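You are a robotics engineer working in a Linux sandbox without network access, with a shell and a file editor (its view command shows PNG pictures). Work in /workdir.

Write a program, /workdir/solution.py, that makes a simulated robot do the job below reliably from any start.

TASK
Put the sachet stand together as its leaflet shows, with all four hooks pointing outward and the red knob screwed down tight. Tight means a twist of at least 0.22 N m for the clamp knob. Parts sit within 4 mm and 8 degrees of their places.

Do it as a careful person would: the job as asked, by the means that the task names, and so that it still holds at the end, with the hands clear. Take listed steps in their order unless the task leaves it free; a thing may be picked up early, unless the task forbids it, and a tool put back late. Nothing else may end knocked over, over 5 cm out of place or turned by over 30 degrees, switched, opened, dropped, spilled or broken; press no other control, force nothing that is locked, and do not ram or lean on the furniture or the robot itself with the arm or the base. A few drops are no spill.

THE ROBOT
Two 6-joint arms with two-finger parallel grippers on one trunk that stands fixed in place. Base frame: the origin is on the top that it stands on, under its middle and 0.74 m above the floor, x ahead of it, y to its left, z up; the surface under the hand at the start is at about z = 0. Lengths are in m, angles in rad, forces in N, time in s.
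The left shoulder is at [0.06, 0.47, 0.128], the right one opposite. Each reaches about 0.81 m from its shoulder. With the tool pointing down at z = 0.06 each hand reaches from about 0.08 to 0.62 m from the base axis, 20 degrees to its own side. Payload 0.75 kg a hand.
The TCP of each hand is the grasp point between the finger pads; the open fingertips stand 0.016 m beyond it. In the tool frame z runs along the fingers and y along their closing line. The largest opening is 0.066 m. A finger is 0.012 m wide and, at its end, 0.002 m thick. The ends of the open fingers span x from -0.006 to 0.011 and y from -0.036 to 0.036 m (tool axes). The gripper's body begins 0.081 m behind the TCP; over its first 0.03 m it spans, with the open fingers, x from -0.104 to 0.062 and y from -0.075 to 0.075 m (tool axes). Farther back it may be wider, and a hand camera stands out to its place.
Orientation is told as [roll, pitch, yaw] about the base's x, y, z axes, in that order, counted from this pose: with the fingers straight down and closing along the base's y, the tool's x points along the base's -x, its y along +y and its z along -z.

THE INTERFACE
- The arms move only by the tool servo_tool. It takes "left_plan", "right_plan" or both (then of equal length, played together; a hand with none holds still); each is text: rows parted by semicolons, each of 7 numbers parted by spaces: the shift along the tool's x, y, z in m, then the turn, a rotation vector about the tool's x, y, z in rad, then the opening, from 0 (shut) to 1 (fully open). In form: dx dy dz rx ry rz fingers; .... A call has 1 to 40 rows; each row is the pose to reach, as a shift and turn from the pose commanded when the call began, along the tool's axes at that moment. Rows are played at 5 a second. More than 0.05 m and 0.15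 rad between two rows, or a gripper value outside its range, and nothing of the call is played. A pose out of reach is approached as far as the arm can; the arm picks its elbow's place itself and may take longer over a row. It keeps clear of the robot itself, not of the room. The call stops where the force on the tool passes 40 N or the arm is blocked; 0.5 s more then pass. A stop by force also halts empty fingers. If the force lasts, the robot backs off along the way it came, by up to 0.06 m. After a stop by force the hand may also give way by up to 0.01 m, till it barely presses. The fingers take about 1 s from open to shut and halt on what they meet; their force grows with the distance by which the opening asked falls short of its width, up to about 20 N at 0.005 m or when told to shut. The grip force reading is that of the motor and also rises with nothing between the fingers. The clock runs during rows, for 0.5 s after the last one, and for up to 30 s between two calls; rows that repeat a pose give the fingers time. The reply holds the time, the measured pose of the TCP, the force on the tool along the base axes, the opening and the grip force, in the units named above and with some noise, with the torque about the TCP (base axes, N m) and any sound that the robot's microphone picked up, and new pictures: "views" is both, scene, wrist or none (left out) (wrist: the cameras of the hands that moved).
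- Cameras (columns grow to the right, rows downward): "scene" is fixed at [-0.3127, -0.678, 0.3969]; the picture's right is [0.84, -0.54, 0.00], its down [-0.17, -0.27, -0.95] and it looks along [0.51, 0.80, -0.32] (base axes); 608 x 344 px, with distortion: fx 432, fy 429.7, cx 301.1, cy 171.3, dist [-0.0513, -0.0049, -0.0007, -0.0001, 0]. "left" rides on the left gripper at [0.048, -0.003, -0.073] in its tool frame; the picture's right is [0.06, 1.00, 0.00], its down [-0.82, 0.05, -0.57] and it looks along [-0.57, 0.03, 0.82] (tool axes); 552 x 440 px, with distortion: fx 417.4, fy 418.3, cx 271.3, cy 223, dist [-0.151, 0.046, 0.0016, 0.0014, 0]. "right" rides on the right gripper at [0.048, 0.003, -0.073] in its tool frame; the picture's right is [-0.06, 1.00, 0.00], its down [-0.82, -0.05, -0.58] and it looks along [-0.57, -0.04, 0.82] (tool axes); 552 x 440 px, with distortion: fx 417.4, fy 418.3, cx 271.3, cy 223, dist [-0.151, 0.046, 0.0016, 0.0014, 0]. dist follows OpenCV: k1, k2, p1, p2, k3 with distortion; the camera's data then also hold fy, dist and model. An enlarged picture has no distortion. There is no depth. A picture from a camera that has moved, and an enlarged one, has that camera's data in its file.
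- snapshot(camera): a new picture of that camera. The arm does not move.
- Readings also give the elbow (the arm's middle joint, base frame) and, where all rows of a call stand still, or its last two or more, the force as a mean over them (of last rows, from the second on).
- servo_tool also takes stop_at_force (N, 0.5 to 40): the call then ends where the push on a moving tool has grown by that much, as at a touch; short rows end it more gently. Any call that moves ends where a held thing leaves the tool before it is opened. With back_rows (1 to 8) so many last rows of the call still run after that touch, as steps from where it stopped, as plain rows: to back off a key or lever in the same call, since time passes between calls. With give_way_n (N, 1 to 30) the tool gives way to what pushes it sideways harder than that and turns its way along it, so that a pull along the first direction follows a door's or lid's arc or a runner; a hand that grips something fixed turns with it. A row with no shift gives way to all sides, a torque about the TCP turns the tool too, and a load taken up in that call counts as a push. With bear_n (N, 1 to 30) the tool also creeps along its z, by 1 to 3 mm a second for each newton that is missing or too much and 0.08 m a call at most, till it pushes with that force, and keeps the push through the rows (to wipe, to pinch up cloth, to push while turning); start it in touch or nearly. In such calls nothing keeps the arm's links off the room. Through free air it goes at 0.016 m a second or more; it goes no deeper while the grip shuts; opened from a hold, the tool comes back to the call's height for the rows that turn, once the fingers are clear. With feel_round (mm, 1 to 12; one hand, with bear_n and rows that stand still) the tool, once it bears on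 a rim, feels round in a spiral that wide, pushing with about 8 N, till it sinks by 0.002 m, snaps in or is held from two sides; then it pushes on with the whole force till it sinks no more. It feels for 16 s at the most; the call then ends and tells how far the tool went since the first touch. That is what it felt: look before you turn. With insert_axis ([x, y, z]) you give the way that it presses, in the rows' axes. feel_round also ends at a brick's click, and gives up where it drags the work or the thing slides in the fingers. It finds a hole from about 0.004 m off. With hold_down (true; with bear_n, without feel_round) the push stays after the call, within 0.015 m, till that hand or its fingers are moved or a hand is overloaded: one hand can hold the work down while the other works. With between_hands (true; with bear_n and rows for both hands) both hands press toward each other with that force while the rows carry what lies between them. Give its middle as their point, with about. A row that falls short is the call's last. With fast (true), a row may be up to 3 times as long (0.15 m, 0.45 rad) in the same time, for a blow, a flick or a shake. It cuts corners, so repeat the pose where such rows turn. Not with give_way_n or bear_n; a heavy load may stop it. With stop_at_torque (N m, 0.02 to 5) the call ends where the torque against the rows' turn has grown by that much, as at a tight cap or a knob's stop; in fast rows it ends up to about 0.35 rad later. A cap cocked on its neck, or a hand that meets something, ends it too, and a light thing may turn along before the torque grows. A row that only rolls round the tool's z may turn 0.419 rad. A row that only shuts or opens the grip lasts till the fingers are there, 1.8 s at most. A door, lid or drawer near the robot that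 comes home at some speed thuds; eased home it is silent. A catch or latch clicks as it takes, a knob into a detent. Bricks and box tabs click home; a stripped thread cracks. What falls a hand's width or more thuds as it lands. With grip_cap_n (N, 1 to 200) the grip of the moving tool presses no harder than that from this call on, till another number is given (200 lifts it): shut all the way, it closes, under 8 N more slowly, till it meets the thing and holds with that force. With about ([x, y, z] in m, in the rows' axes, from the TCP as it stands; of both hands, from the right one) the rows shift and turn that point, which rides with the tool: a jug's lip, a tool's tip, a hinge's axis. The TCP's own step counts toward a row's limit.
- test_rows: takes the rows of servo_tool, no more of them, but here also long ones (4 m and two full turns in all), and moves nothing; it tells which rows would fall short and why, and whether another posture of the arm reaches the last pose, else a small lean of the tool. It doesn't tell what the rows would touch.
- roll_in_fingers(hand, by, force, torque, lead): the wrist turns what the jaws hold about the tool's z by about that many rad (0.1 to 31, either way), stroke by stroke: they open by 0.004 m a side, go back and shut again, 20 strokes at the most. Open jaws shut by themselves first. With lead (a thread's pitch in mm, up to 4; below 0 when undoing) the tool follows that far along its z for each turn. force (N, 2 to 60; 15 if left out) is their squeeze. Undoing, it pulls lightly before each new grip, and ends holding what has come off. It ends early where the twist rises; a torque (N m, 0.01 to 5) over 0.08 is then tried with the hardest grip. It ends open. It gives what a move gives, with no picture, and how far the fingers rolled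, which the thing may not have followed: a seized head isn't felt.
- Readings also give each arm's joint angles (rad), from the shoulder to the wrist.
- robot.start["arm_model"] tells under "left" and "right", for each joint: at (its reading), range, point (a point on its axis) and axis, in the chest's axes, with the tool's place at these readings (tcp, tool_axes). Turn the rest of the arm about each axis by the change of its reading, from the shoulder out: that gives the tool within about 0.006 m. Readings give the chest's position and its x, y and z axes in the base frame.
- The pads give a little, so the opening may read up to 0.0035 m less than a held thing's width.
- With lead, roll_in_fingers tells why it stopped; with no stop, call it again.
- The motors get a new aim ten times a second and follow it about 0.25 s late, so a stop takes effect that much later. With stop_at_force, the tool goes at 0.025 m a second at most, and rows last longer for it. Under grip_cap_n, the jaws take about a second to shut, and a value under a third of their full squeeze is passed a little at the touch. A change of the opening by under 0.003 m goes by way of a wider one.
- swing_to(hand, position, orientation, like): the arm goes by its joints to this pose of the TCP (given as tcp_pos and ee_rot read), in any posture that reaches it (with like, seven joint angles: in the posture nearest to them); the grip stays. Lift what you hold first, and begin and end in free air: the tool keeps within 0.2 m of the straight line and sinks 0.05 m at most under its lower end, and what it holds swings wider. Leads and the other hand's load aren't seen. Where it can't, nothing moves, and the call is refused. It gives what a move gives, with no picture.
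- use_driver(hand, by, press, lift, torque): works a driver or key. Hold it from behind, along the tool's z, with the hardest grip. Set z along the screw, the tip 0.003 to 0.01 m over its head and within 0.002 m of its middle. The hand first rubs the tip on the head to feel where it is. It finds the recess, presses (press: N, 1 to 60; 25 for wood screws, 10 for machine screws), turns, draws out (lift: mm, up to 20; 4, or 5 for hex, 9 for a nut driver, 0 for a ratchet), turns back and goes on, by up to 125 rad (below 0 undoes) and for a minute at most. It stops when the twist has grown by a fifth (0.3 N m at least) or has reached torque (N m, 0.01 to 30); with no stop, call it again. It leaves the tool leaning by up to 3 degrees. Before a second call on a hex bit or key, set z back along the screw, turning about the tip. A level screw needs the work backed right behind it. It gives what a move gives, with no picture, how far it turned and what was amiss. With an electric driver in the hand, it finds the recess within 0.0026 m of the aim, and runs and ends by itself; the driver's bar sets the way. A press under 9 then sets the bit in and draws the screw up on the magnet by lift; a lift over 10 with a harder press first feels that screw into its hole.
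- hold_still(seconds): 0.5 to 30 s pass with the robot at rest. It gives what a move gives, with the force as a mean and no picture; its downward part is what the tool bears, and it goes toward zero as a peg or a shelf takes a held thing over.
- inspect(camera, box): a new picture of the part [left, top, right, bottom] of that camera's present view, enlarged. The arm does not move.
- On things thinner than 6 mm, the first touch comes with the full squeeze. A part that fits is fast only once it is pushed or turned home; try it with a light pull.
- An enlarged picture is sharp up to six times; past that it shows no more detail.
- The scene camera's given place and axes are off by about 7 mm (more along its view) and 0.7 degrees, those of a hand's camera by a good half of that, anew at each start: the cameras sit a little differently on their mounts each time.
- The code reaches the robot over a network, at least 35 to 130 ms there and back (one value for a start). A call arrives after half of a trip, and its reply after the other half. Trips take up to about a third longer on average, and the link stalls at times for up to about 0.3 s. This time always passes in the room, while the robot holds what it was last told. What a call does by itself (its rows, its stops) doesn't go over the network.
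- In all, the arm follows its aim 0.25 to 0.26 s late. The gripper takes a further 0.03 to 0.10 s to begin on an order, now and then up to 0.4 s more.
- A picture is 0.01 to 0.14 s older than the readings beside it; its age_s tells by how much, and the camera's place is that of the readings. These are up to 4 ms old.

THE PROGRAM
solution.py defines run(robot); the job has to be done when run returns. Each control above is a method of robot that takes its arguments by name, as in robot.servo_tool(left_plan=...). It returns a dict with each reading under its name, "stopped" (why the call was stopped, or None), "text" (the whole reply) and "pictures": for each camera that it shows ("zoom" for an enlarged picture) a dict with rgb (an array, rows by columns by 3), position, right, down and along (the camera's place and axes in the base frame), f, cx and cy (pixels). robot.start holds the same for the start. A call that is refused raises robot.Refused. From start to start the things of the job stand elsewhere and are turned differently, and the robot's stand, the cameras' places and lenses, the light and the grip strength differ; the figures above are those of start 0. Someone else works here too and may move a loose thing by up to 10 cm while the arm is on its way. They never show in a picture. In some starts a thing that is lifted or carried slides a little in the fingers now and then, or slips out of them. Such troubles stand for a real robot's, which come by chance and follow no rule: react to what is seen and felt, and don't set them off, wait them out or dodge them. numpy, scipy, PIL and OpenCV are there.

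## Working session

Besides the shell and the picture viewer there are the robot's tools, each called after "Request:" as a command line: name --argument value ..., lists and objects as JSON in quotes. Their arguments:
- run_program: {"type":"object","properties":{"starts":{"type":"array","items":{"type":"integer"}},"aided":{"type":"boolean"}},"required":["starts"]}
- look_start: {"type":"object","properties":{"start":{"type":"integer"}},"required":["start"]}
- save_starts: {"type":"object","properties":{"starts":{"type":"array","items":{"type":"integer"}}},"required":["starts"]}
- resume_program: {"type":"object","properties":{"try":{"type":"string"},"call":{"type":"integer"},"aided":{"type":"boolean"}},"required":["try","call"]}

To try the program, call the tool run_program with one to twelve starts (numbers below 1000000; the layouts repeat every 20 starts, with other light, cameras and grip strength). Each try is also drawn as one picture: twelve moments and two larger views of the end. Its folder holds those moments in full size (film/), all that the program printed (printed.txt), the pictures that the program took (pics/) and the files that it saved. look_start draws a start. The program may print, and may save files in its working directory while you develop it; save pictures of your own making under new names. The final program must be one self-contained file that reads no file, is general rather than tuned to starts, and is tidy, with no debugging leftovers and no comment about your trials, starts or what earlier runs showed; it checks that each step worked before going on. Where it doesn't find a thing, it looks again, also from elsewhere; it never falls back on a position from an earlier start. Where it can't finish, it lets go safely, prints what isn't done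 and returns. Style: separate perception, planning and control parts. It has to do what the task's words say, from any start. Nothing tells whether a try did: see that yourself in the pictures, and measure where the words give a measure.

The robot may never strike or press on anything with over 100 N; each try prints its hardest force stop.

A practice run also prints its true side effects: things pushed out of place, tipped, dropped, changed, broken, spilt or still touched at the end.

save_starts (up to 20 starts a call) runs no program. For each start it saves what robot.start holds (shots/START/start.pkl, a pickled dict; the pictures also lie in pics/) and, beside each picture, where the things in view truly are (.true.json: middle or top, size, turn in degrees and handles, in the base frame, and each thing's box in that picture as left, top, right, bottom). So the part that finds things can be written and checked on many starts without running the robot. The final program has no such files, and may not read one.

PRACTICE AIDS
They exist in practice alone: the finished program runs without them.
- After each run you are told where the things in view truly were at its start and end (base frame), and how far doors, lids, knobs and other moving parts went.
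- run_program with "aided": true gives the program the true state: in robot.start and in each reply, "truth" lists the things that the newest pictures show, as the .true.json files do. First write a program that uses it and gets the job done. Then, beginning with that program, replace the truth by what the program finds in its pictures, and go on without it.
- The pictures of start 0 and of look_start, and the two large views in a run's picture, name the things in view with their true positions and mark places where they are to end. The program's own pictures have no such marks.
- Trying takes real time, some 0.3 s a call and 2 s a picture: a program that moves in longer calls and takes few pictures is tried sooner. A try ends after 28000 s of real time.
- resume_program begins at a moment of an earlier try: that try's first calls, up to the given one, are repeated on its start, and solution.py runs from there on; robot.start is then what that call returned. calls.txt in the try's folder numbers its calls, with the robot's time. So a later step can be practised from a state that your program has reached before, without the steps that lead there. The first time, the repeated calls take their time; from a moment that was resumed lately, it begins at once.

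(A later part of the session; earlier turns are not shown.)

```bash
cd /workdir; ls; wc -l src/*.py dev/*.py; ls runs
```

```text
dev
pics
runs
shots
solution.py
src
start0
tmp
   13 src/00_head.py
   85 src/10_geometry.py
  116 src/20_shapes.py
   78 src/25_parts.py
  130 src/30_arm.py
  286 src/40_vision.py
  123 src/70_control.py
   78 dev/base.py
   11 dev/build.py
   62 dev/cal.py
   54 dev/cal_finger.py
   22 dev/cal_foot.py
   25 dev/cal_hook.py
   16 dev/cal_hub.py
   24 dev/cal_rest.py
   19 dev/errfit.py
   27 dev/kin0.py
   33 dev/lib.py
   13 dev/mont.py
   29 dev/tri.py
   30 dev/wrap.py
 1274 total
002_start1
003_start1
004_start10
005_start10
006_start13
007_start0
007_start3
008_start0
008_start3
009_start0
009_start3
010_start0
010_start1
010_start10
010_start15
010_start16
010_start19
010_start2
010_start5
010_start6
010_start7
010_start8
010_start9
```

```bash
cd /workdir; cat src/00_head.py src/10_geometry.py src/20_shapes.py src/25_parts.py
```

```text
"""Assemble the sachet stand: foot, post, hub, clamp knob and four hooks."""

import itertools

import cv2
import numpy as np
from scipy.spatial import ConvexHull
from scipy.spatial.transform import Rotation


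class Setback(Exception):
    """A step did not work out."""

# ======================================================================================
# Geometry
# ======================================================================================

MM = 1e-3
DEG = np.pi / 180
X, Y, Z = np.eye(3)
DOWN = np.diag([-1.0, 1.0, -1.0])  # tool axes with the fingers straight down


def pose(rotation=np.eye(3), position=(0, 0, 0)):
    frame = np.eye(4)
    frame[:3, :3], frame[:3, 3] = rotation, position
    return frame


def shift(*position):
    return pose(position=np.ravel(position))


def turn(axis, angle):
    """Pure rotation about an axis through the origin."""
    return pose(cv2.Rodrigues(np.asarray(axis, float) * angle)[0])


def inv(frame):
    return pose(frame[:3, :3].T, -frame[:3, :3].T @ frame[:3, 3])


def apply(frame, points):
    return np.asarray(points) @ frame[:3, :3].T + frame[:3, 3]


def twist_of(frame):
    """Shift and rotation vector of a frame, as six numbers."""
    return np.r_[frame[:3, 3], Rotation.from_matrix(frame[:3, :3]).as_rotvec()]


def frame_of(twist):
    return pose(cv2.Rodrigues(np.asarray(twist[3:], float))[0], twist[:3])


def blend(start, end, share):
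    return start @ frame_of(twist_of(inv(start) @ end) * share)


def unit(vector):
    return vector / np.maximum(np.linalg.norm(vector, axis=-1, keepdims=True), 1e-12)


def cross_matrix(v):
    return np.array([[0, -v[2], v[1]], [v[2], 0, -v[0]], [-v[1], v[0], 0]])


def adjoint(frame):
    rotation = frame[:3, :3]
    return np.block([[rotation, cross_matrix(frame[:3, 3]) @ rotation], [np.zeros((3, 3)), rotation]])


def angle_between(a, b):
    return np.arccos(np.clip(unit(a) @ unit(b), -1, 1))


def aligning(a, b):
    """Smallest rotation that takes direction a to direction b."""
    return turn(unit(np.cross(a, b)), angle_between(a, b))


def heading(vector):
    return np.arctan2(vector[1], vector[0])


def wrap(angle, period=2 * np.pi):
    return (angle + period / 2) % period - period / 2


def distance(a, b):
    return np.linalg.norm(a[:3, 3] - b[:3, 3])


def spread(mm, degrees):
    """Standard deviations of a pose; each argument is one number or one per axis."""
    return np.r_[np.broadcast_to(mm, 3) * MM, np.broadcast_to(degrees, 3) * DEG]


# ======================================================================================
# Shapes: unions of convex solids, measured in mm
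# ======================================================================================

PLAIN, YELLOW, RED, WOOD, WIRE = range(5)  # paints, which tell how an outline is recognised


class Solid:
    """Convex hull of some points, with its face planes and its edges, which may be rounded off."""

    def __init__(self, points, paint=PLAIN, rounding=0.0):
        self.points = np.asarray(points, float) * MM
        hull = ConvexHull(self.points.copy())
        self.planes = np.unique(hull.equations.round(7), axis=0)
        self.centre = self.points.mean(0)
        self.radius = np.linalg.norm(self.points - self.centre, axis=1).max()
        for point in self.points if rounding else ():
            normals = self.planes[np.abs(self.planes @ np.r_[point, 1]) < 1e-6, :3]
            point -= np.linalg.lstsq(normals, np.full(len(normals), rounding * MM), rcond=None)[0]
        self.edges = []  # end, end, normal, normal, is a crease, paint, rounding
        probes = []
        for face, (corners, neighbours) in enumerate(zip(hull.simplices, hull.neighbors)):
            for k, other in enumerate(neighbours):
                n, m = hull.equations[face, :3], hull.equations[other, :3]
                if other > face and n @ m < 1 - 1e-6:
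                    self.edges.append((*np.delete(corners, k), n, m, n @ m < 0.64, paint, rounding * MM))
                    ends = hull.points[np.delete(corners, k)]
                    probes.append(np.linspace(*ends, int(np.linalg.norm(ends[1] - ends[0]) / (4 * MM)) + 2))
        probes = np.vstack(probes)
        cell = max(2.5 * MM, self.radius / 12)
        self.probes = probes[np.unique(np.floor(probes / cell), axis=0, return_index=True)[1]]

    def gap(self, points):
        """Lower bound of the distance from points to the solid; negative inside."""
        return (points @ self.planes[:, :3].T + self.planes[:, 3]).max(1)

    def hides(self, eye, points, margin):
        """Which points lie behind the solid, grown by margin, when seen from eye."""
        rays = points - eye
        lengths = np.linalg.norm(rays, axis=1)
        miss = np.linalg.norm(np.cross(rays, self.centre - eye), axis=1) / lengths
        hidden = miss < self.radius + 3 * abs(margin)
        slope = rays[hidden] @ self.planes[:, :3].T
        slope[np.abs(slope) < 1e-12] = 1e-12
        crossing = (margin - self.planes[:, :3] @ eye - self.planes[:, 3]) / slope
        enter = np.where(slope < 0, crossing, 0).max(1)
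        leave = np.where(slope > 0, crossing, np.inf).min(1)
        hidden[hidden] = (enter < leave) & (enter < 1 - 0.3 * MM / lengths[hidden])
        return hidden


class Rim:
    """Line that shows from one side, such as the mouth of a hole in a flat face."""

    def __init__(self, points, normal=Z, closed=True):
        self.points = np.asarray(points, float) * MM
        count = len(self.points)
        self.edges = [(k, (k + 1) % count, normal, normal, True, PLAIN, 0.0) for k in range(count - (not closed))]


class Shape:
    def __init__(self, solids, rims=()):
        self.solids = solids
        pieces = [*solids, *rims]
        self.points = np.vstack([piece.points for piece in pieces])
        self.centre = (self.points.min(0) + self.points.max(0)) / 2
        self.radius = np.linalg.norm(self.points - self.centre, axis=1).max()
        self.probes = np.vstack([self.points, *(solid.probes for solid in solids)])
        first = np.cumsum([0] + [len(piece.points) for piece in pieces])
        rows = [(first[k] + e[0], first[k] + e[1], *e[2:], k) for k, piece in enumerate(pieces) for e in piece.edges]
        (self.tail, self.head, self.left, self.right,
         self.crease, self.paint, self.rounding, self.owner) = map(np.array, zip(*rows))


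class Body:
    """A rigid thing with a pose and a margin of doubt around it; one without a shape is a camera."""

    def __init__(self, shape, frame, margin=0.0):
        self.shape, self.frame, self.margin = shape, frame, margin

    @property
    def centre(self):
        return apply(self.frame, self.shape.centre)

    def move(self, change):
        self.frame = self.frame @ frame_of(change)

    def moved(self, motion):
        """A copy that is carried by a motion in the base frame."""
        return Body(self.shape, motion @ self.frame, self.margin)


def rectangle(length, width, z, x=0.0, y=0.0):
    return [(x + i * length / 2, y + j * width / 2, z) for i, j in ((1, 1), (-1, 1), (-1, -1), (1, -1))]


def circle(radius, z, sides=24):
    angles = np.arange(sides) * 2 * np.pi / sides
    return [(radius * np.cos(a), radius * np.sin(a), z) for a in angles]


def box(length, width, bottom, top, x=0.0, y=0.0):
    return rectangle(length, width, bottom, x, y) + rectangle(length, width, top, x, y)


def rod(start, end, radius):
    tilt = aligning(Z, np.subtract(end, start))
    ring = apply(tilt, circle(radius, 0, 12))
    return np.vstack([ring + start, ring + end])


def ball(centre, radius):
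    rings = [circle(radius * np.cos(a), radius * np.sin(a), 12) for a in np.linspace(-75, 75, 6) * DEG]
    return np.vstack(rings) + centre



# ======================================================================================
# The kit and its surroundings
# ======================================================================================

BOARD_HEIGHT = 9 * MM
BOARD_HALF = np.array([150, 250]) * MM
FOOT_RADIUS = 85 * MM
FOOT_HEIGHT = 14 * MM
SOCKET_FLOOR = 12 * MM
SOCKET_TOP = 47.7 * MM
POST_SHOULDER = 134.5 * MM
POST_LENGTH = 165 * MM
HUB_HALF = 8 * MM
SLOT_RADIUS = 29 * MM
TAB_LENGTH = 15 * MM
POST_HOLDER = shift(85 * MM, 130 * MM, 0)
HOOK_HOLDERS = [(-105 + 65 * k, -139.7) for k in range(4)]
QUARTERS = [turn(Z, k * np.pi / 2) for k in range(4)]


class Kind:
    """A sort of thing: its shape, how it can rest on a surface and the turn after which it looks the same."""

    def __init__(self, name, shape, stances, period):
        self.name, self.shape, self.stances, self.period = name, shape, stances, period * DEG


def stance(height, axis=X, degrees=0):
    return shift(0, 0, height * MM) @ turn(axis, degrees * DEG)


def lobed(z):
    angles = (np.arange(8)[:, None] * 45 + (-7, 0, 7)).ravel() * DEG
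    return [(r * np.cos(a), r * np.sin(a), z) for a, r in zip(angles, itertools.cycle((17.2, 17.5, 17.2)))]


def hub_holes(z):
    holes = [rectangle(11.8, 11.8, z)] + [apply(quarter, rectangle(12.85, 5.8, z, 29)) for quarter in QUARTERS]
    return [Rim(hole, Z * np.sign(z)) for hole in holes]


BOARD = Kind("board", Shape(
    [Solid(box(299.5, 499.5, -9, 0), WOOD, 0.5), Solid(box(27, 27, 0.1, 25, 85, 130), PLAIN, 0.5),
     *(Solid(box(16, 23, 0.1, 16.3, *place), PLAIN, 0.4) for place in HOOK_HOLDERS)],
    [Rim(rectangle(6, 13, 16.3, *place)) for place in HOOK_HOLDERS]), [stance(9)], 360)
LEAFLET = Kind("leaflet", Shape(
    [Solid(rectangle(1, 420, 1, -96) + rectangle(1, 420, 265, 96) + rectangle(1, 1, 0, 96))]), [stance(0)], 360)
FOOT = Kind("foot", Shape(
    [Solid(circle(85, 0, 96) + circle(85, 13.6, 96), RED, 4.5), Solid(box(28.3, 28.3, 15, 47.7), PLAIN, 0.5)],
    [Rim(rectangle(20.2, 20.2, 47.7))]), [stance(0)], 90)
POST = Kind("post", Shape(
    [Solid(box(16, 16, 0, 134.5), PLAIN, 0.4), Solid(box(11, 11, 134.5, 144.5) + rectangle(7.5, 7.5, 149)),
     Solid(circle(3.8, 149, 16) + circle(3.8, 163.5, 16) + circle(2.9, 165, 16))]),
    [stance(8, Y, 90) @ shift(0, 0, -80 * MM)], 360)
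HUB = Kind("hub", Shape(
    [Solid(box(82, 24, -8, 8), PLAIN, 0.5), Solid(box(24, 82, -8, 8), PLAIN, 0.5)],
    hub_holes(8) + hub_holes(-8)), [stance(8)], 90)
KNOB = Kind("knob", Shape(
    [Solid(lobed(33) + lobed(47), RED), Solid(circle(10.5, 0) + circle(10.5, 33))]),
    [stance(0), stance(47, X, 180), stance(13.5, Y, 79) @ shift(0, 0, -16 * MM)], 360)
HOOK = Kind("hook", Shape(
    [Solid(box(20, 14, 0, 22), YELLOW, 0.8), Solid(box(12, 5, -12, 0) + rectangle(8.2, 3.3, -15), YELLOW, 0.3),
     Solid(rod((8, 0, 9), (79.5, 0, 9), 1.4), WIRE), Solid(rod((79.5, 0, 9), (93, 0, 22), 1.4), WIRE),
     Solid(ball((93, 0, 22), 3.6), YELLOW)]),
    [stance(7, X, 90), stance(7, X, -90), stance(16, Y, 13), stance(16.3), stance(22, X, 180)], 360)

TABLE = Body(Shape([Solid(box(2000, 2000, -200, 0))]), np.eye(4))
TRUNK = Body(Shape([Solid(circle(47, 0) + circle(47, 40)), Solid(rod((0, 0, 30), (-190, 0, 600), 24))]), np.eye(4), 5 * MM)


class Part(Body):
    """A thing of the job. Once built in, it has a parent and its proper pose in the parent's axes."""

    def __init__(self, kind):
        super().__init__(kind.shape, None)
        self.kind = kind
        self.parent = self.seat = None
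```

```bash
cd /workdir; cat src/30_arm.py src/40_vision.py
```

```text
# ======================================================================================
# The arms: kinematics and shape
# ======================================================================================

UPPER_ARM = np.array([0.0595, 0, 0.3])
FOREARM = 0.3
HAND_LENGTH = 0.2
JOINT_AXES = (Z, Y, Y, Z, Y, Z)
LINKS = [shift(link) for link in (0 * Z, UPPER_ARM, FOREARM * Z, 0 * Z, 0 * Z, HAND_LENGTH * Z)]
LOWEST = np.array([-2.9, -1.7, 0.42, -2.6, 0.25, -2.98])
HIGHEST = np.array([2.9, 1.15, 2.9, 2.6, 2.15, 2.98])
FULL_OPENING = 0.066
FINGERTIP = np.array([3.5, 0, 16]) * MM  # middle of the fingers' ends in the tool's axes


def finger_shape(side):
    inner = [(-1.7, 0, 16), (8.7, 0, 16), (-22.5, 4.5, -42), (29.5, 4.5, -42), (-16, 5, -81), (23, 5, -81)]
    outer = [(-1.2, 2, 16), (8.2, 2, 16), (-11.5, 22, -42), (18.5, 22, -42), (-16, 22, -81), (23, 22, -81)]
    return Shape([Solid(np.multiply(inner + outer, (1, side, 1)))])


def fingertip_outline(opening):
    """What a hand's camera sees of the ends of its own fingers."""
    line = np.array([(-5.3, 12, -14), (-1.7, 0, 16), (8.66, 0, 16), (15.04, 2.3, -14)]) + Y * opening / 2 / MM
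    return Shape([], [Rim(line * (1, side, 1), -Z, closed=False) for side in (1, -1)])


FINGERS = {side: finger_shape(side) for side in (1, -1)}
HOUSING = Shape([Solid(box(78, 150, -111, -81) + box(62, 90, -111, -81, 31)), Solid(box(84, 56, -150, -81, -70)),
                 Solid(box(70, 80, -225, -111))])
CAMERA_CASE = Shape([Solid(box(30, 40, -90, -64, 50))])
FOREARM_SHAPE = Shape([Solid(rod((0, 0, -20), (0, 0, 300), 36))])
UPPER_ARM_SHAPE = Shape([Solid(rod((0, 0, 0), (0, 0, 315), 45)), Solid(circle(70, -40) + circle(70, 40))])


class Offsets:
    """How far each joint truly lies from its reading."""

    def __init__(self):
        self.angles = np.zeros(6)

    def move(self, change):
        self.angles = self.angles + change


class Hand:
    """What is known of one arm. Joint angles are always as read; poses are true unless they are called nominal."""

    def __init__(self, side, start):
        self.side = side
        mirror = -1 if side == "left" else 1
        self.signs = np.array([mirror, 1, 1, mirror, 1, mirror])
        self.shoulder = np.array([0.06, -0.47 * mirror, 0.128])
        self.offsets = Offsets()
        self.load = self.grasp = self.grip = None  # the part held, the grasp used, the part's pose in the tool's axes
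        self.read(start)
        self.nominal_mount = inv(self.nominal_tool(self.q)) @ camera_frame(start["pictures"][side])
        self.mount = Body(None, self.nominal_mount)

    def read(self, reply):
        rotation = Rotation.from_euler("xyz", reply[f"{self.side}_ee_rot"]).as_matrix() @ DOWN
        self.opening = reply[f"{self.side}_opening"]
        self.follow(pose(rotation, reply[f"{self.side}_tcp_pos"]))

    def follow(self, nominal_tool):
        self.q = self.nominal_joints(nominal_tool)
        self.tool = self.tool_at(self.q)
        if self.load:
            self.load.frame = self.tool @ self.grip

    def chain(self, angles):
        """Frames at the six joints and at the tool."""
        frames, frame = [], shift(self.shoulder)
        for axis, angle, link in zip(JOINT_AXES, angles * self.signs, LINKS):
            frames.append(frame @ turn(axis, angle))
            frame = frames[-1] @ link
        return frames + [frame]

    def nominal_tool(self, q):
        return self.chain(q)[-1]

    def tool_at(self, q):
        return self.nominal_tool(q + self.offsets.angles)

    def jacobian(self, q, point):
        """Shift of a point on the tool, and the tool's turn, for each joint; in the base's axes."""
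        frames = np.array(self.chain(q + self.offsets.angles)[:6])
        axes = np.einsum("kij,kj->ki", frames[:, :3, :3], JOINT_AXES) * self.signs[:, None]
        return np.c_[np.cross(axes, point - frames[:, :3, 3]), axes].T

    def nominal_joints(self, tools):
        """Joint angles for one pose or for a stack of poses; the elbow is straight where they are out of reach."""
        tools = np.asarray(tools)
        wrist = tools[..., :3, 3] - HAND_LENGTH * tools[..., :3, 2] - self.shoulder
        x, y, z = np.moveaxis(wrist, -1, 0)
        upper, kink = np.linalg.norm(UPPER_ARM), np.arctan2(UPPER_ARM[0], UPPER_ARM[2])
        bend = np.arccos(np.clip((x * x + y * y + z * z - upper ** 2 - FOREARM ** 2) / (2 * upper * FOREARM), -1, 1))
        base = np.arctan2(y, x)
        lift = np.arctan2(np.hypot(x, y), z) - np.arctan2(FOREARM * np.sin(bend), upper + FOREARM * np.cos(bend))
        forearm = Rotation.from_euler("ZY", np.stack([base, lift + bend], -1)).as_matrix()
        m = np.swapaxes(forearm, -1, -2) @ tools[..., :3, :3]
        wrist_angles = (np.arctan2(m[..., 1, 2], m[..., 0, 2]), np.arccos(np.clip(m[..., 2, 2], -1, 1)),
                        np.arctan2(m[..., 2, 1], -m[..., 2, 0]))
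        return np.stack([base, lift - kink, bend + kink, *wrist_angles], -1) * self.signs

    def joints(self, tools):
        return self.nominal_joints(tools) - self.offsets.angles

    def gripper(self, tool, opening):
        fingers = [Body(FINGERS[side], tool @ shift(0, side * opening / 2, 0), 1.5 * MM) for side in FINGERS]
        return fingers + [Body(HOUSING, tool, 5 * MM), Body(CAMERA_CASE, tool, 3 * MM)]

    def bodies(self, q=None, opening=None):
        """Fingers, housing, camera, forearm and upper arm; as they are now unless told otherwise."""
        frames = self.chain((self.q if q is None else q) + self.offsets.angles)
        links = [Body(FOREARM_SHAPE, frames[2], 10 * MM), Body(UPPER_ARM_SHAPE, frames[1], 10 * MM)]
        return self.gripper(frames[-1], self.opening if opening is None else opening) + links


def camera_frame(picture):
    left, _, right = np.linalg.svd(np.array([picture["right"], picture["down"], picture["along"]]).T)
    return pose(left @ right, picture["position"])


def strain(q):
    """How near postures come to the joints' limits; infinite beyond them."""
    room = np.minimum(q - LOWEST, HIGHEST - q)
    cost = np.exp(-np.maximum(room, 0) / (0.1, 0.1, 0.25, 0.2, 0.1, 0.1)).sum(-1) + np.abs(q) @ (0, 0, 0, 0.1, 0, 0.06)
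    return np.where((room > 0).all(-1), cost, np.inf)
# ======================================================================================
# Perception: fitting shapes to the edges in pictures
# ======================================================================================

SEARCH_LIMIT = 120  # pixels


class View:
    """One picture, with its lens, the robot's bodies that screen it and the maps that the edge search reads."""

    def __init__(self, picture, camera, screens=()):
        self.camera, self.screens = camera, list(screens)
        self.rgb = picture["rgb"]
        self.size = np.array(self.rgb.shape[1::-1])
        self.focal = np.array([picture["f"], picture.get("fy", picture["f"])])
        self.centre = np.array([picture["cx"], picture["cy"]])
        self.dist = np.asarray(picture.get("dist", np.zeros(5)), float)
        colour = cv2.GaussianBlur(self.rgb.astype(np.float32), (0, 0), 0.7)
        r, g, b = np.moveaxis(colour, 2, 0)
        total = r + g + b + 30
        yellow = np.clip(((g - b) - 0.6 * np.abs(r - g)) / total * 6 - 0.25, 0, 1)
        red = np.clip(((r - g) - np.maximum(g - b, 0)) / total * 6 - 0.2, 0, 1)
        wood = np.clip((r - b) / total * 8 - 0.3, 0, 1)
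        self.shade = np.sqrt(colour / 255 + 0.01)
        self.tint = np.dstack([yellow, red, wood]).astype(np.float32)
        self.fields = {}

    def edge_fields(self, coarse):
        """Smoothed edge directions on a grid that is coarse pixels wide: two maps for each paint."""
        if coarse not in self.fields:
            gx, gy = (cv2.Sobel(self.shade, -1, i, 1 - i, scale=0.25) for i in (1, 0))
            power = (gx * gx + gy * gy).sum(2) + 0.025 ** 2
            maps = [(gx * gx - gy * gy).sum(2) / power, 2 * (gx * gy).sum(2) / power]
            for tint in np.moveaxis(self.tint, 2, 0):
                gx, gy = (cv2.Sobel(tint, -1, i, 1 - i, scale=-0.25) for i in (1, 0))
                maps += [g / np.sqrt(gx * gx + gy * gy + 0.15 ** 2) for g in (gx, gy)]
            free = self.unscreened()
            smooth = [cv2.GaussianBlur(m * free, (0, 0), 0.6 * coarse)[::coarse, ::coarse] for m in maps]
            self.fields[coarse] = np.pad(smooth, ((0, 0), *[(SEARCH_LIMIT // coarse + 2,) * 2] * 2))
        return self.fields[coarse]

    def unscreened(self):
        """Mask of the pixels that no body of the robot covers."""
        mask = np.ones(self.rgb.shape[:2], np.uint8)
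        for body in self.screens:
            for solid in body.shape.solids:
                points = apply(inv(self.camera.frame) @ body.frame, solid.probes)
                points = points[points[:, 2] > 0.7 * np.linalg.norm(points[:, :2], axis=1)]
                if len(points) > 2:
                    cv2.fillConvexPoly(mask, cv2.convexHull(np.rint(self.project(points)).astype(np.int32)), 0)
        return cv2.erode(mask, np.ones((7, 7)))

    def project(self, points):
        """Pixels of points that are given in the camera's axes."""
        x, y = (points[:, :2] / np.maximum(points[:, 2:], 1e-3)).T
        k1, k2, p1, p2, _ = self.dist
        r2 = np.minimum(x * x + y * y, 1.5)
        scale = 1 + k1 * r2 + k2 * r2 * r2
        bent = np.c_[x * scale + 2 * p1 * x * y + p2 * (r2 + 2 * x * x), y * scale + 2 * p2 * x * y + p1 * (r2 + 2 * y * y)]
        return bent * self.focal + self.centre

    def pixels(self, points):
        return self.project(apply(inv(self.camera.frame), np.atleast_2d(points)))

    def on_level(self, pixels, height):
        """Points at this height that the pixels show."""
        matrix = np.array([[self.focal[0], 0, self.centre[0]], [0, self.focal[1], self.centre[1]], [0, 0, 1]])
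        flat = cv2.undistortPoints(np.reshape(pixels, (-1, 1, 2)).astype(float), matrix, self.dist)[:, 0]
        rays = np.c_[flat, np.ones(len(flat))] @ self.camera.frame[:3, :3].T
        eye = self.camera.frame[:3, 3]
        return eye + rays * (height - eye[2]) / np.minimum(rays[:, 2:], -1e-3)

    def contains(self, pixels, border=3):
        return ((pixels >= border) & (pixels <= self.size - 1 - border)).all(-1)

    def shows(self, points, blockers=(), border=3):
        """Which points lie in the picture with nothing in front of them."""
        points = np.atleast_2d(points)
        seen = apply(inv(self.camera.frame), points)
        shown = (seen[:, 2] > 0.015) & self.contains(self.project(seen), border)
        shown[shown] = unhidden(self.camera.frame[:3, 3], points[shown], [*self.screens, *blockers])
        return shown

    def scale(self, point):
        """Pixels per metre at a point."""
        return self.focal[0] / np.linalg.norm(point - self.camera.frame[:3, 3])


def unhidden(eye, points, blockers):
    free = np.ones(len(points), bool)
    rays = unit(points - eye)
    for body in blockers:
        offset = body.centre - eye
        if not (offset @ offset - np.maximum(rays @ offset, 0) ** 2 < (body.shape.radius + 3 * body.margin) ** 2).any():
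            continue
        back = inv(body.frame)
        local_eye, local = apply(back, eye), apply(back, points)
        for solid in body.shape.solids:
            free[free] = ~solid.hides(local_eye, local[free], body.margin)
    return free


class Outline:
    """Sample points on the edges of a body that a view should show."""

    def __init__(self, view, body, blockers=(), step=5.0):
        shape = body.shape
        to_camera = inv(view.camera.frame) @ body.frame
        eye = inv(to_camera)[:3, 3]
        tail, head = shape.points[shape.tail], shape.points[shape.head]
        sight = unit(eye - (tail + head) / 2)
        left, right = (shape.left * sight).sum(1), (shape.right * sight).sum(1)
        border = left * right < 0
        edges = np.flatnonzero(border | (shape.crease & (left > 0.05) & (right > 0.05)))
        depth = np.minimum(apply(to_camera, tail[edges])[:, 2], apply(to_camera, head[edges])[:, 2])
        across = np.linalg.norm(np.cross(head[edges] - tail[edges], sight[edges]), axis=1)
        steps = np.minimum(across * view.focal[0] / np.maximum(depth, 0.04) / step, 250)
        counts = np.diff(np.floor(np.r_[0.5, 0.5 + np.cumsum(steps)])).astype(int)
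        edge = np.repeat(edges, counts)
        rank = np.arange(len(edge)) - np.repeat(np.cumsum(counts) - counts, counts)
        share = ((rank + 0.5) / np.repeat(counts, counts))[:, None]
        points = tail[edge] * (1 - share) + head[edge] * share
        bulge = unit(shape.left[edge] + shape.right[edge])
        sideways = unit(np.cross(head[edge] - tail[edge], eye - points))
        bulge[border[edge]] = (sideways * np.sign((sideways * bulge).sum(1, keepdims=True)))[border[edge]]
        points += bulge * shape.rounding[edge, None]
        seen = apply(to_camera, points)
        keep = (seen[:, 2] > 0.015) & view.contains(view.project(seen))
        for k, solid in enumerate(shape.solids):
            test = keep & (shape.owner[edge] != k)
            buried = (solid.gap(points[test]) < 0.05 * MM) & (shape.owner[edge[test]] < len(shape.solids))
            keep[test] = ~(buried | solid.hides(eye, points[test], 0.0))
        others = [other for other in blockers if other is not body]
        keep[keep] = unhidden(view.camera.frame[:3, 3], apply(body.frame, points[keep]), others)
        self.view, self.body = view, body
        self.edge, self.share, self.points, self.bulge = edge[keep], share[keep], points[keep], bulge[keep]
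        self.weight = np.where(shape.paint[self.edge] == WIRE, 0.04, np.where(border[self.edge], 1.0, 0.5))
        self.paint = np.where(border[self.edge], shape.paint[self.edge], PLAIN)
        self.pixels = view.project(seen[keep])

        def moved(direction):
            return view.project(apply(to_camera, self.points + 0.1 * MM * unit(direction))) - self.pixels

        self.along = unit(moved(head[self.edge] - tail[self.edge]))
        self.normals = self.along[:, ::-1] * (1, -1)
        outward = (moved(self.bulge) * self.normals).sum(1)
        self.normals[outward < 0] *= -1

    def contrast(self, reach):
        """Strength of an edge at each whole-pixel offset along each normal."""
        offsets = np.arange(-reach - 1, reach + 2)

        def slopes(image):
            total = 0
            for side in (-1.5, 0, 1.5):
                at = (self.pixels + side * self.along)[:, None] + offsets[:, None] * self.normals[:, None]
                total = total + cv2.remap(image, at.astype(np.float32), None, cv2.INTER_LINEAR,
                                          borderMode=cv2.BORDER_REPLICATE)
            return (total[:, :-2] - total[:, 2:]) / 3

        strength = np.linalg.norm(slopes(self.view.shade), axis=2)
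        tint = slopes(self.view.tint)
        for paint in (YELLOW, RED, WOOD):
            rows = self.paint == paint
            falling = cv2.blur(tint[rows, :, paint - 1], (3, 1)) if rows.any() else 0
            strength[rows] *= 0.35 + np.clip(falling * 6, -0.3, 1.5)
        return strength

    def match(self, reach):
        """Find the picture's edge near each sample; sets found (pixels) and trust (0 to 1)."""
        self.found, self.trust = self.pixels, np.zeros(len(self.pixels))
        if len(self.pixels):
            strength = self.contrast(reach + 1)
            before, middle, after = strength[:, :-2], strength[:, 1:-1], strength[:, 2:]
            offsets = np.arange(-reach, reach + 1)
            merit = np.sqrt(middle) * ((middle >= before) & (middle > after)) * np.exp(-(offsets / (reach + 1.0)) ** 2)
            best = np.arange(len(merit)), merit.argmax(1)
            a, b, c = before[best], middle[best], after[best]
            offset = offsets[best[1]] + np.clip(0.5 * (c - a) / np.maximum(2 * b - a - c, 1e-6), -0.5, 0.5)
            self.found = self.pixels + offset[:, None] * self.normals
            self.trust = np.clip((b - 0.012) / 0.04, 0, 1) * (merit[best] > 0)
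        return self

    def best_shift(self, reach, coarse=2):
        """The shift in pixels that lays the outline best on the picture's edges, and its score."""
        if len(self.pixels) < 8:
            return np.zeros(2), 0.0
        cells = max(1, int(min(reach, SEARCH_LIMIT) / coarse))
        corner = SEARCH_LIMIT // coarse + 2 - cells
        fields = self.view.edge_fields(coarse)[:, corner:, corner:]
        windows = np.lib.stride_tricks.sliding_window_view(fields, (2 * cells + 1,) * 2, (1, 2))
        total = np.zeros((2 * cells + 1,) * 2, np.float32)
        for (u, v), (x, y), paint in zip(np.rint(self.pixels / coarse).astype(int), self.normals.tolist(), self.paint):
            if paint in (YELLOW, RED, WOOD):
                total += 1.5 * x * windows[2 * paint, v, u] + 1.5 * y * windows[2 * paint + 1, v, u]
            else:
                total += (x * x - y * y) * windows[0, v, u] + 2 * x * y * windows[1, v, u]
        offsets = np.arange(-cells, cells + 1)
        total *= 1 - 0.08 * (offsets ** 2 + offsets[:, None] ** 2) / cells ** 2
        row, column = np.unravel_index(total.argmax(), total.shape)
        return offsets[[column, row]] * float(coarse), float(total.max()) / (len(self.pixels) + 10)

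    def misfit(self):
        """Distances in pixels to the found edges, and their change with the body's and the camera's pose."""
        to_camera = inv(self.view.camera.frame) @ self.body.frame
        seen = apply(to_camera, self.points)
        errors = ((self.view.project(seen) - self.found) * self.normals).sum(1)
        scaled = self.normals * self.view.focal / seen[:, 2:]
        pull = np.c_[scaled, -(scaled * seen[:, :2]).sum(1) / seen[:, 2]]
        local = pull @ to_camera[:3, :3]
        return errors, np.c_[local, np.cross(self.points, local)], -np.c_[pull, np.cross(seen, pull)]

    def hits(self):
        return (self.trust * (np.abs(self.misfit()[0]) < 1.2)) @ self.weight


class Tie:
    """Expected pose of a body, in the axes of an anchor body or of the base, and how sure it is."""

    def __init__(self, subject, sigma, anchor=None, frame=None):
        self.subject, self.sigma, self.anchor = subject, sigma, anchor
        self.frame = self.present() if frame is None else frame

    def present(self):
        return self.subject.frame if self.anchor is None else inv(self.anchor.frame) @ self.subject.frame

    def misfit(self):
        errors = twist_of(inv(self.frame) @ self.present())
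        return errors, 1 / self.sigma ** 2, [(self.subject, np.eye(6)), (self.anchor, -adjoint(inv(self.present())))]


class OffsetTie:
    """Keeps a hand's joint offsets small."""

    def __init__(self, hand):
        self.subject = hand.offsets

    def misfit(self):
        return self.subject.angles, np.full(6, (2.5 * DEG) ** -2), [(self.subject, np.eye(6))]


class ArmTie:
    """A hand's camera is where the joint readings, their offsets and the camera's mount put it."""

    def __init__(self, camera, hand, sigma):
        self.subject, self.hand, self.q, self.sigma = camera, hand, hand.q, sigma

    def misfit(self):
        expected = self.hand.tool_at(self.q) @ self.hand.mount.frame
        by_joints = np.kron(np.eye(2), expected[:3, :3].T) @ self.hand.jacobian(self.q, expected[:3, 3])
        slopes = [(self.subject, np.eye(6)), (self.hand.mount, -np.eye(6)), (self.hand.offsets, -by_joints)]
        return twist_of(inv(expected) @ self.subject.frame), 1 / self.sigma ** 2, slopes


def adjust(ties, outlines=(), scale=1.0):
    """One step of least squares for the ties' subjects; edges farther off than scale pixels count less."""
    free = list(dict.fromkeys(tie.subject for tie in ties))
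    columns = {subject: slice(6 * k, 6 * k + 6) for k, subject in enumerate(free)}
    terms = [tie.misfit() for tie in ties]
    for outline in outlines:
        errors, by_body, by_camera = outline.misfit()
        weights = outline.weight * outline.trust / (1 + (errors / scale) ** 2) ** 2 / (2 * scale) ** 2
        terms.append((errors, weights, [(outline.body, by_body), (outline.view.camera, by_camera)]))
    normal, gradient = np.zeros((6 * len(free),) * 2), np.zeros(6 * len(free))
    for errors, weights, slopes in terms:
        slopes = [(columns[subject], slope) for subject, slope in slopes if subject in columns]
        for rows, slope in slopes:
            gradient[rows] += slope.T @ (errors * weights)
            for other_rows, other in slopes:
                normal[rows, other_rows] += slope.T @ (other * weights[:, None])
    for subject, change in zip(free, np.linalg.solve(normal, -gradient).reshape(-1, 6)):
        subject.move(change)


def fit(sights, ties, blockers=(), reaches=(8, 5, 3, 2), step=5.0):
    """Move the ties' subjects until each (view, body) in sights lies on its picture's edges; returns the outlines."""
    for reach in reaches:
        outlines = [Outline(view, body, [*view.screens, *blockers], step).match(reach) for view, body in sights]
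        for share in (0.5, 0.35, 0.25):
            adjust(ties, outlines, share * reach)
    return outlines


def support(outlines):
    """Share of the outlines' samples that lie on an edge of their picture."""
    return sum(outline.hits() for outline in outlines) / (sum(outline.weight.sum() for outline in outlines) + 3)
```

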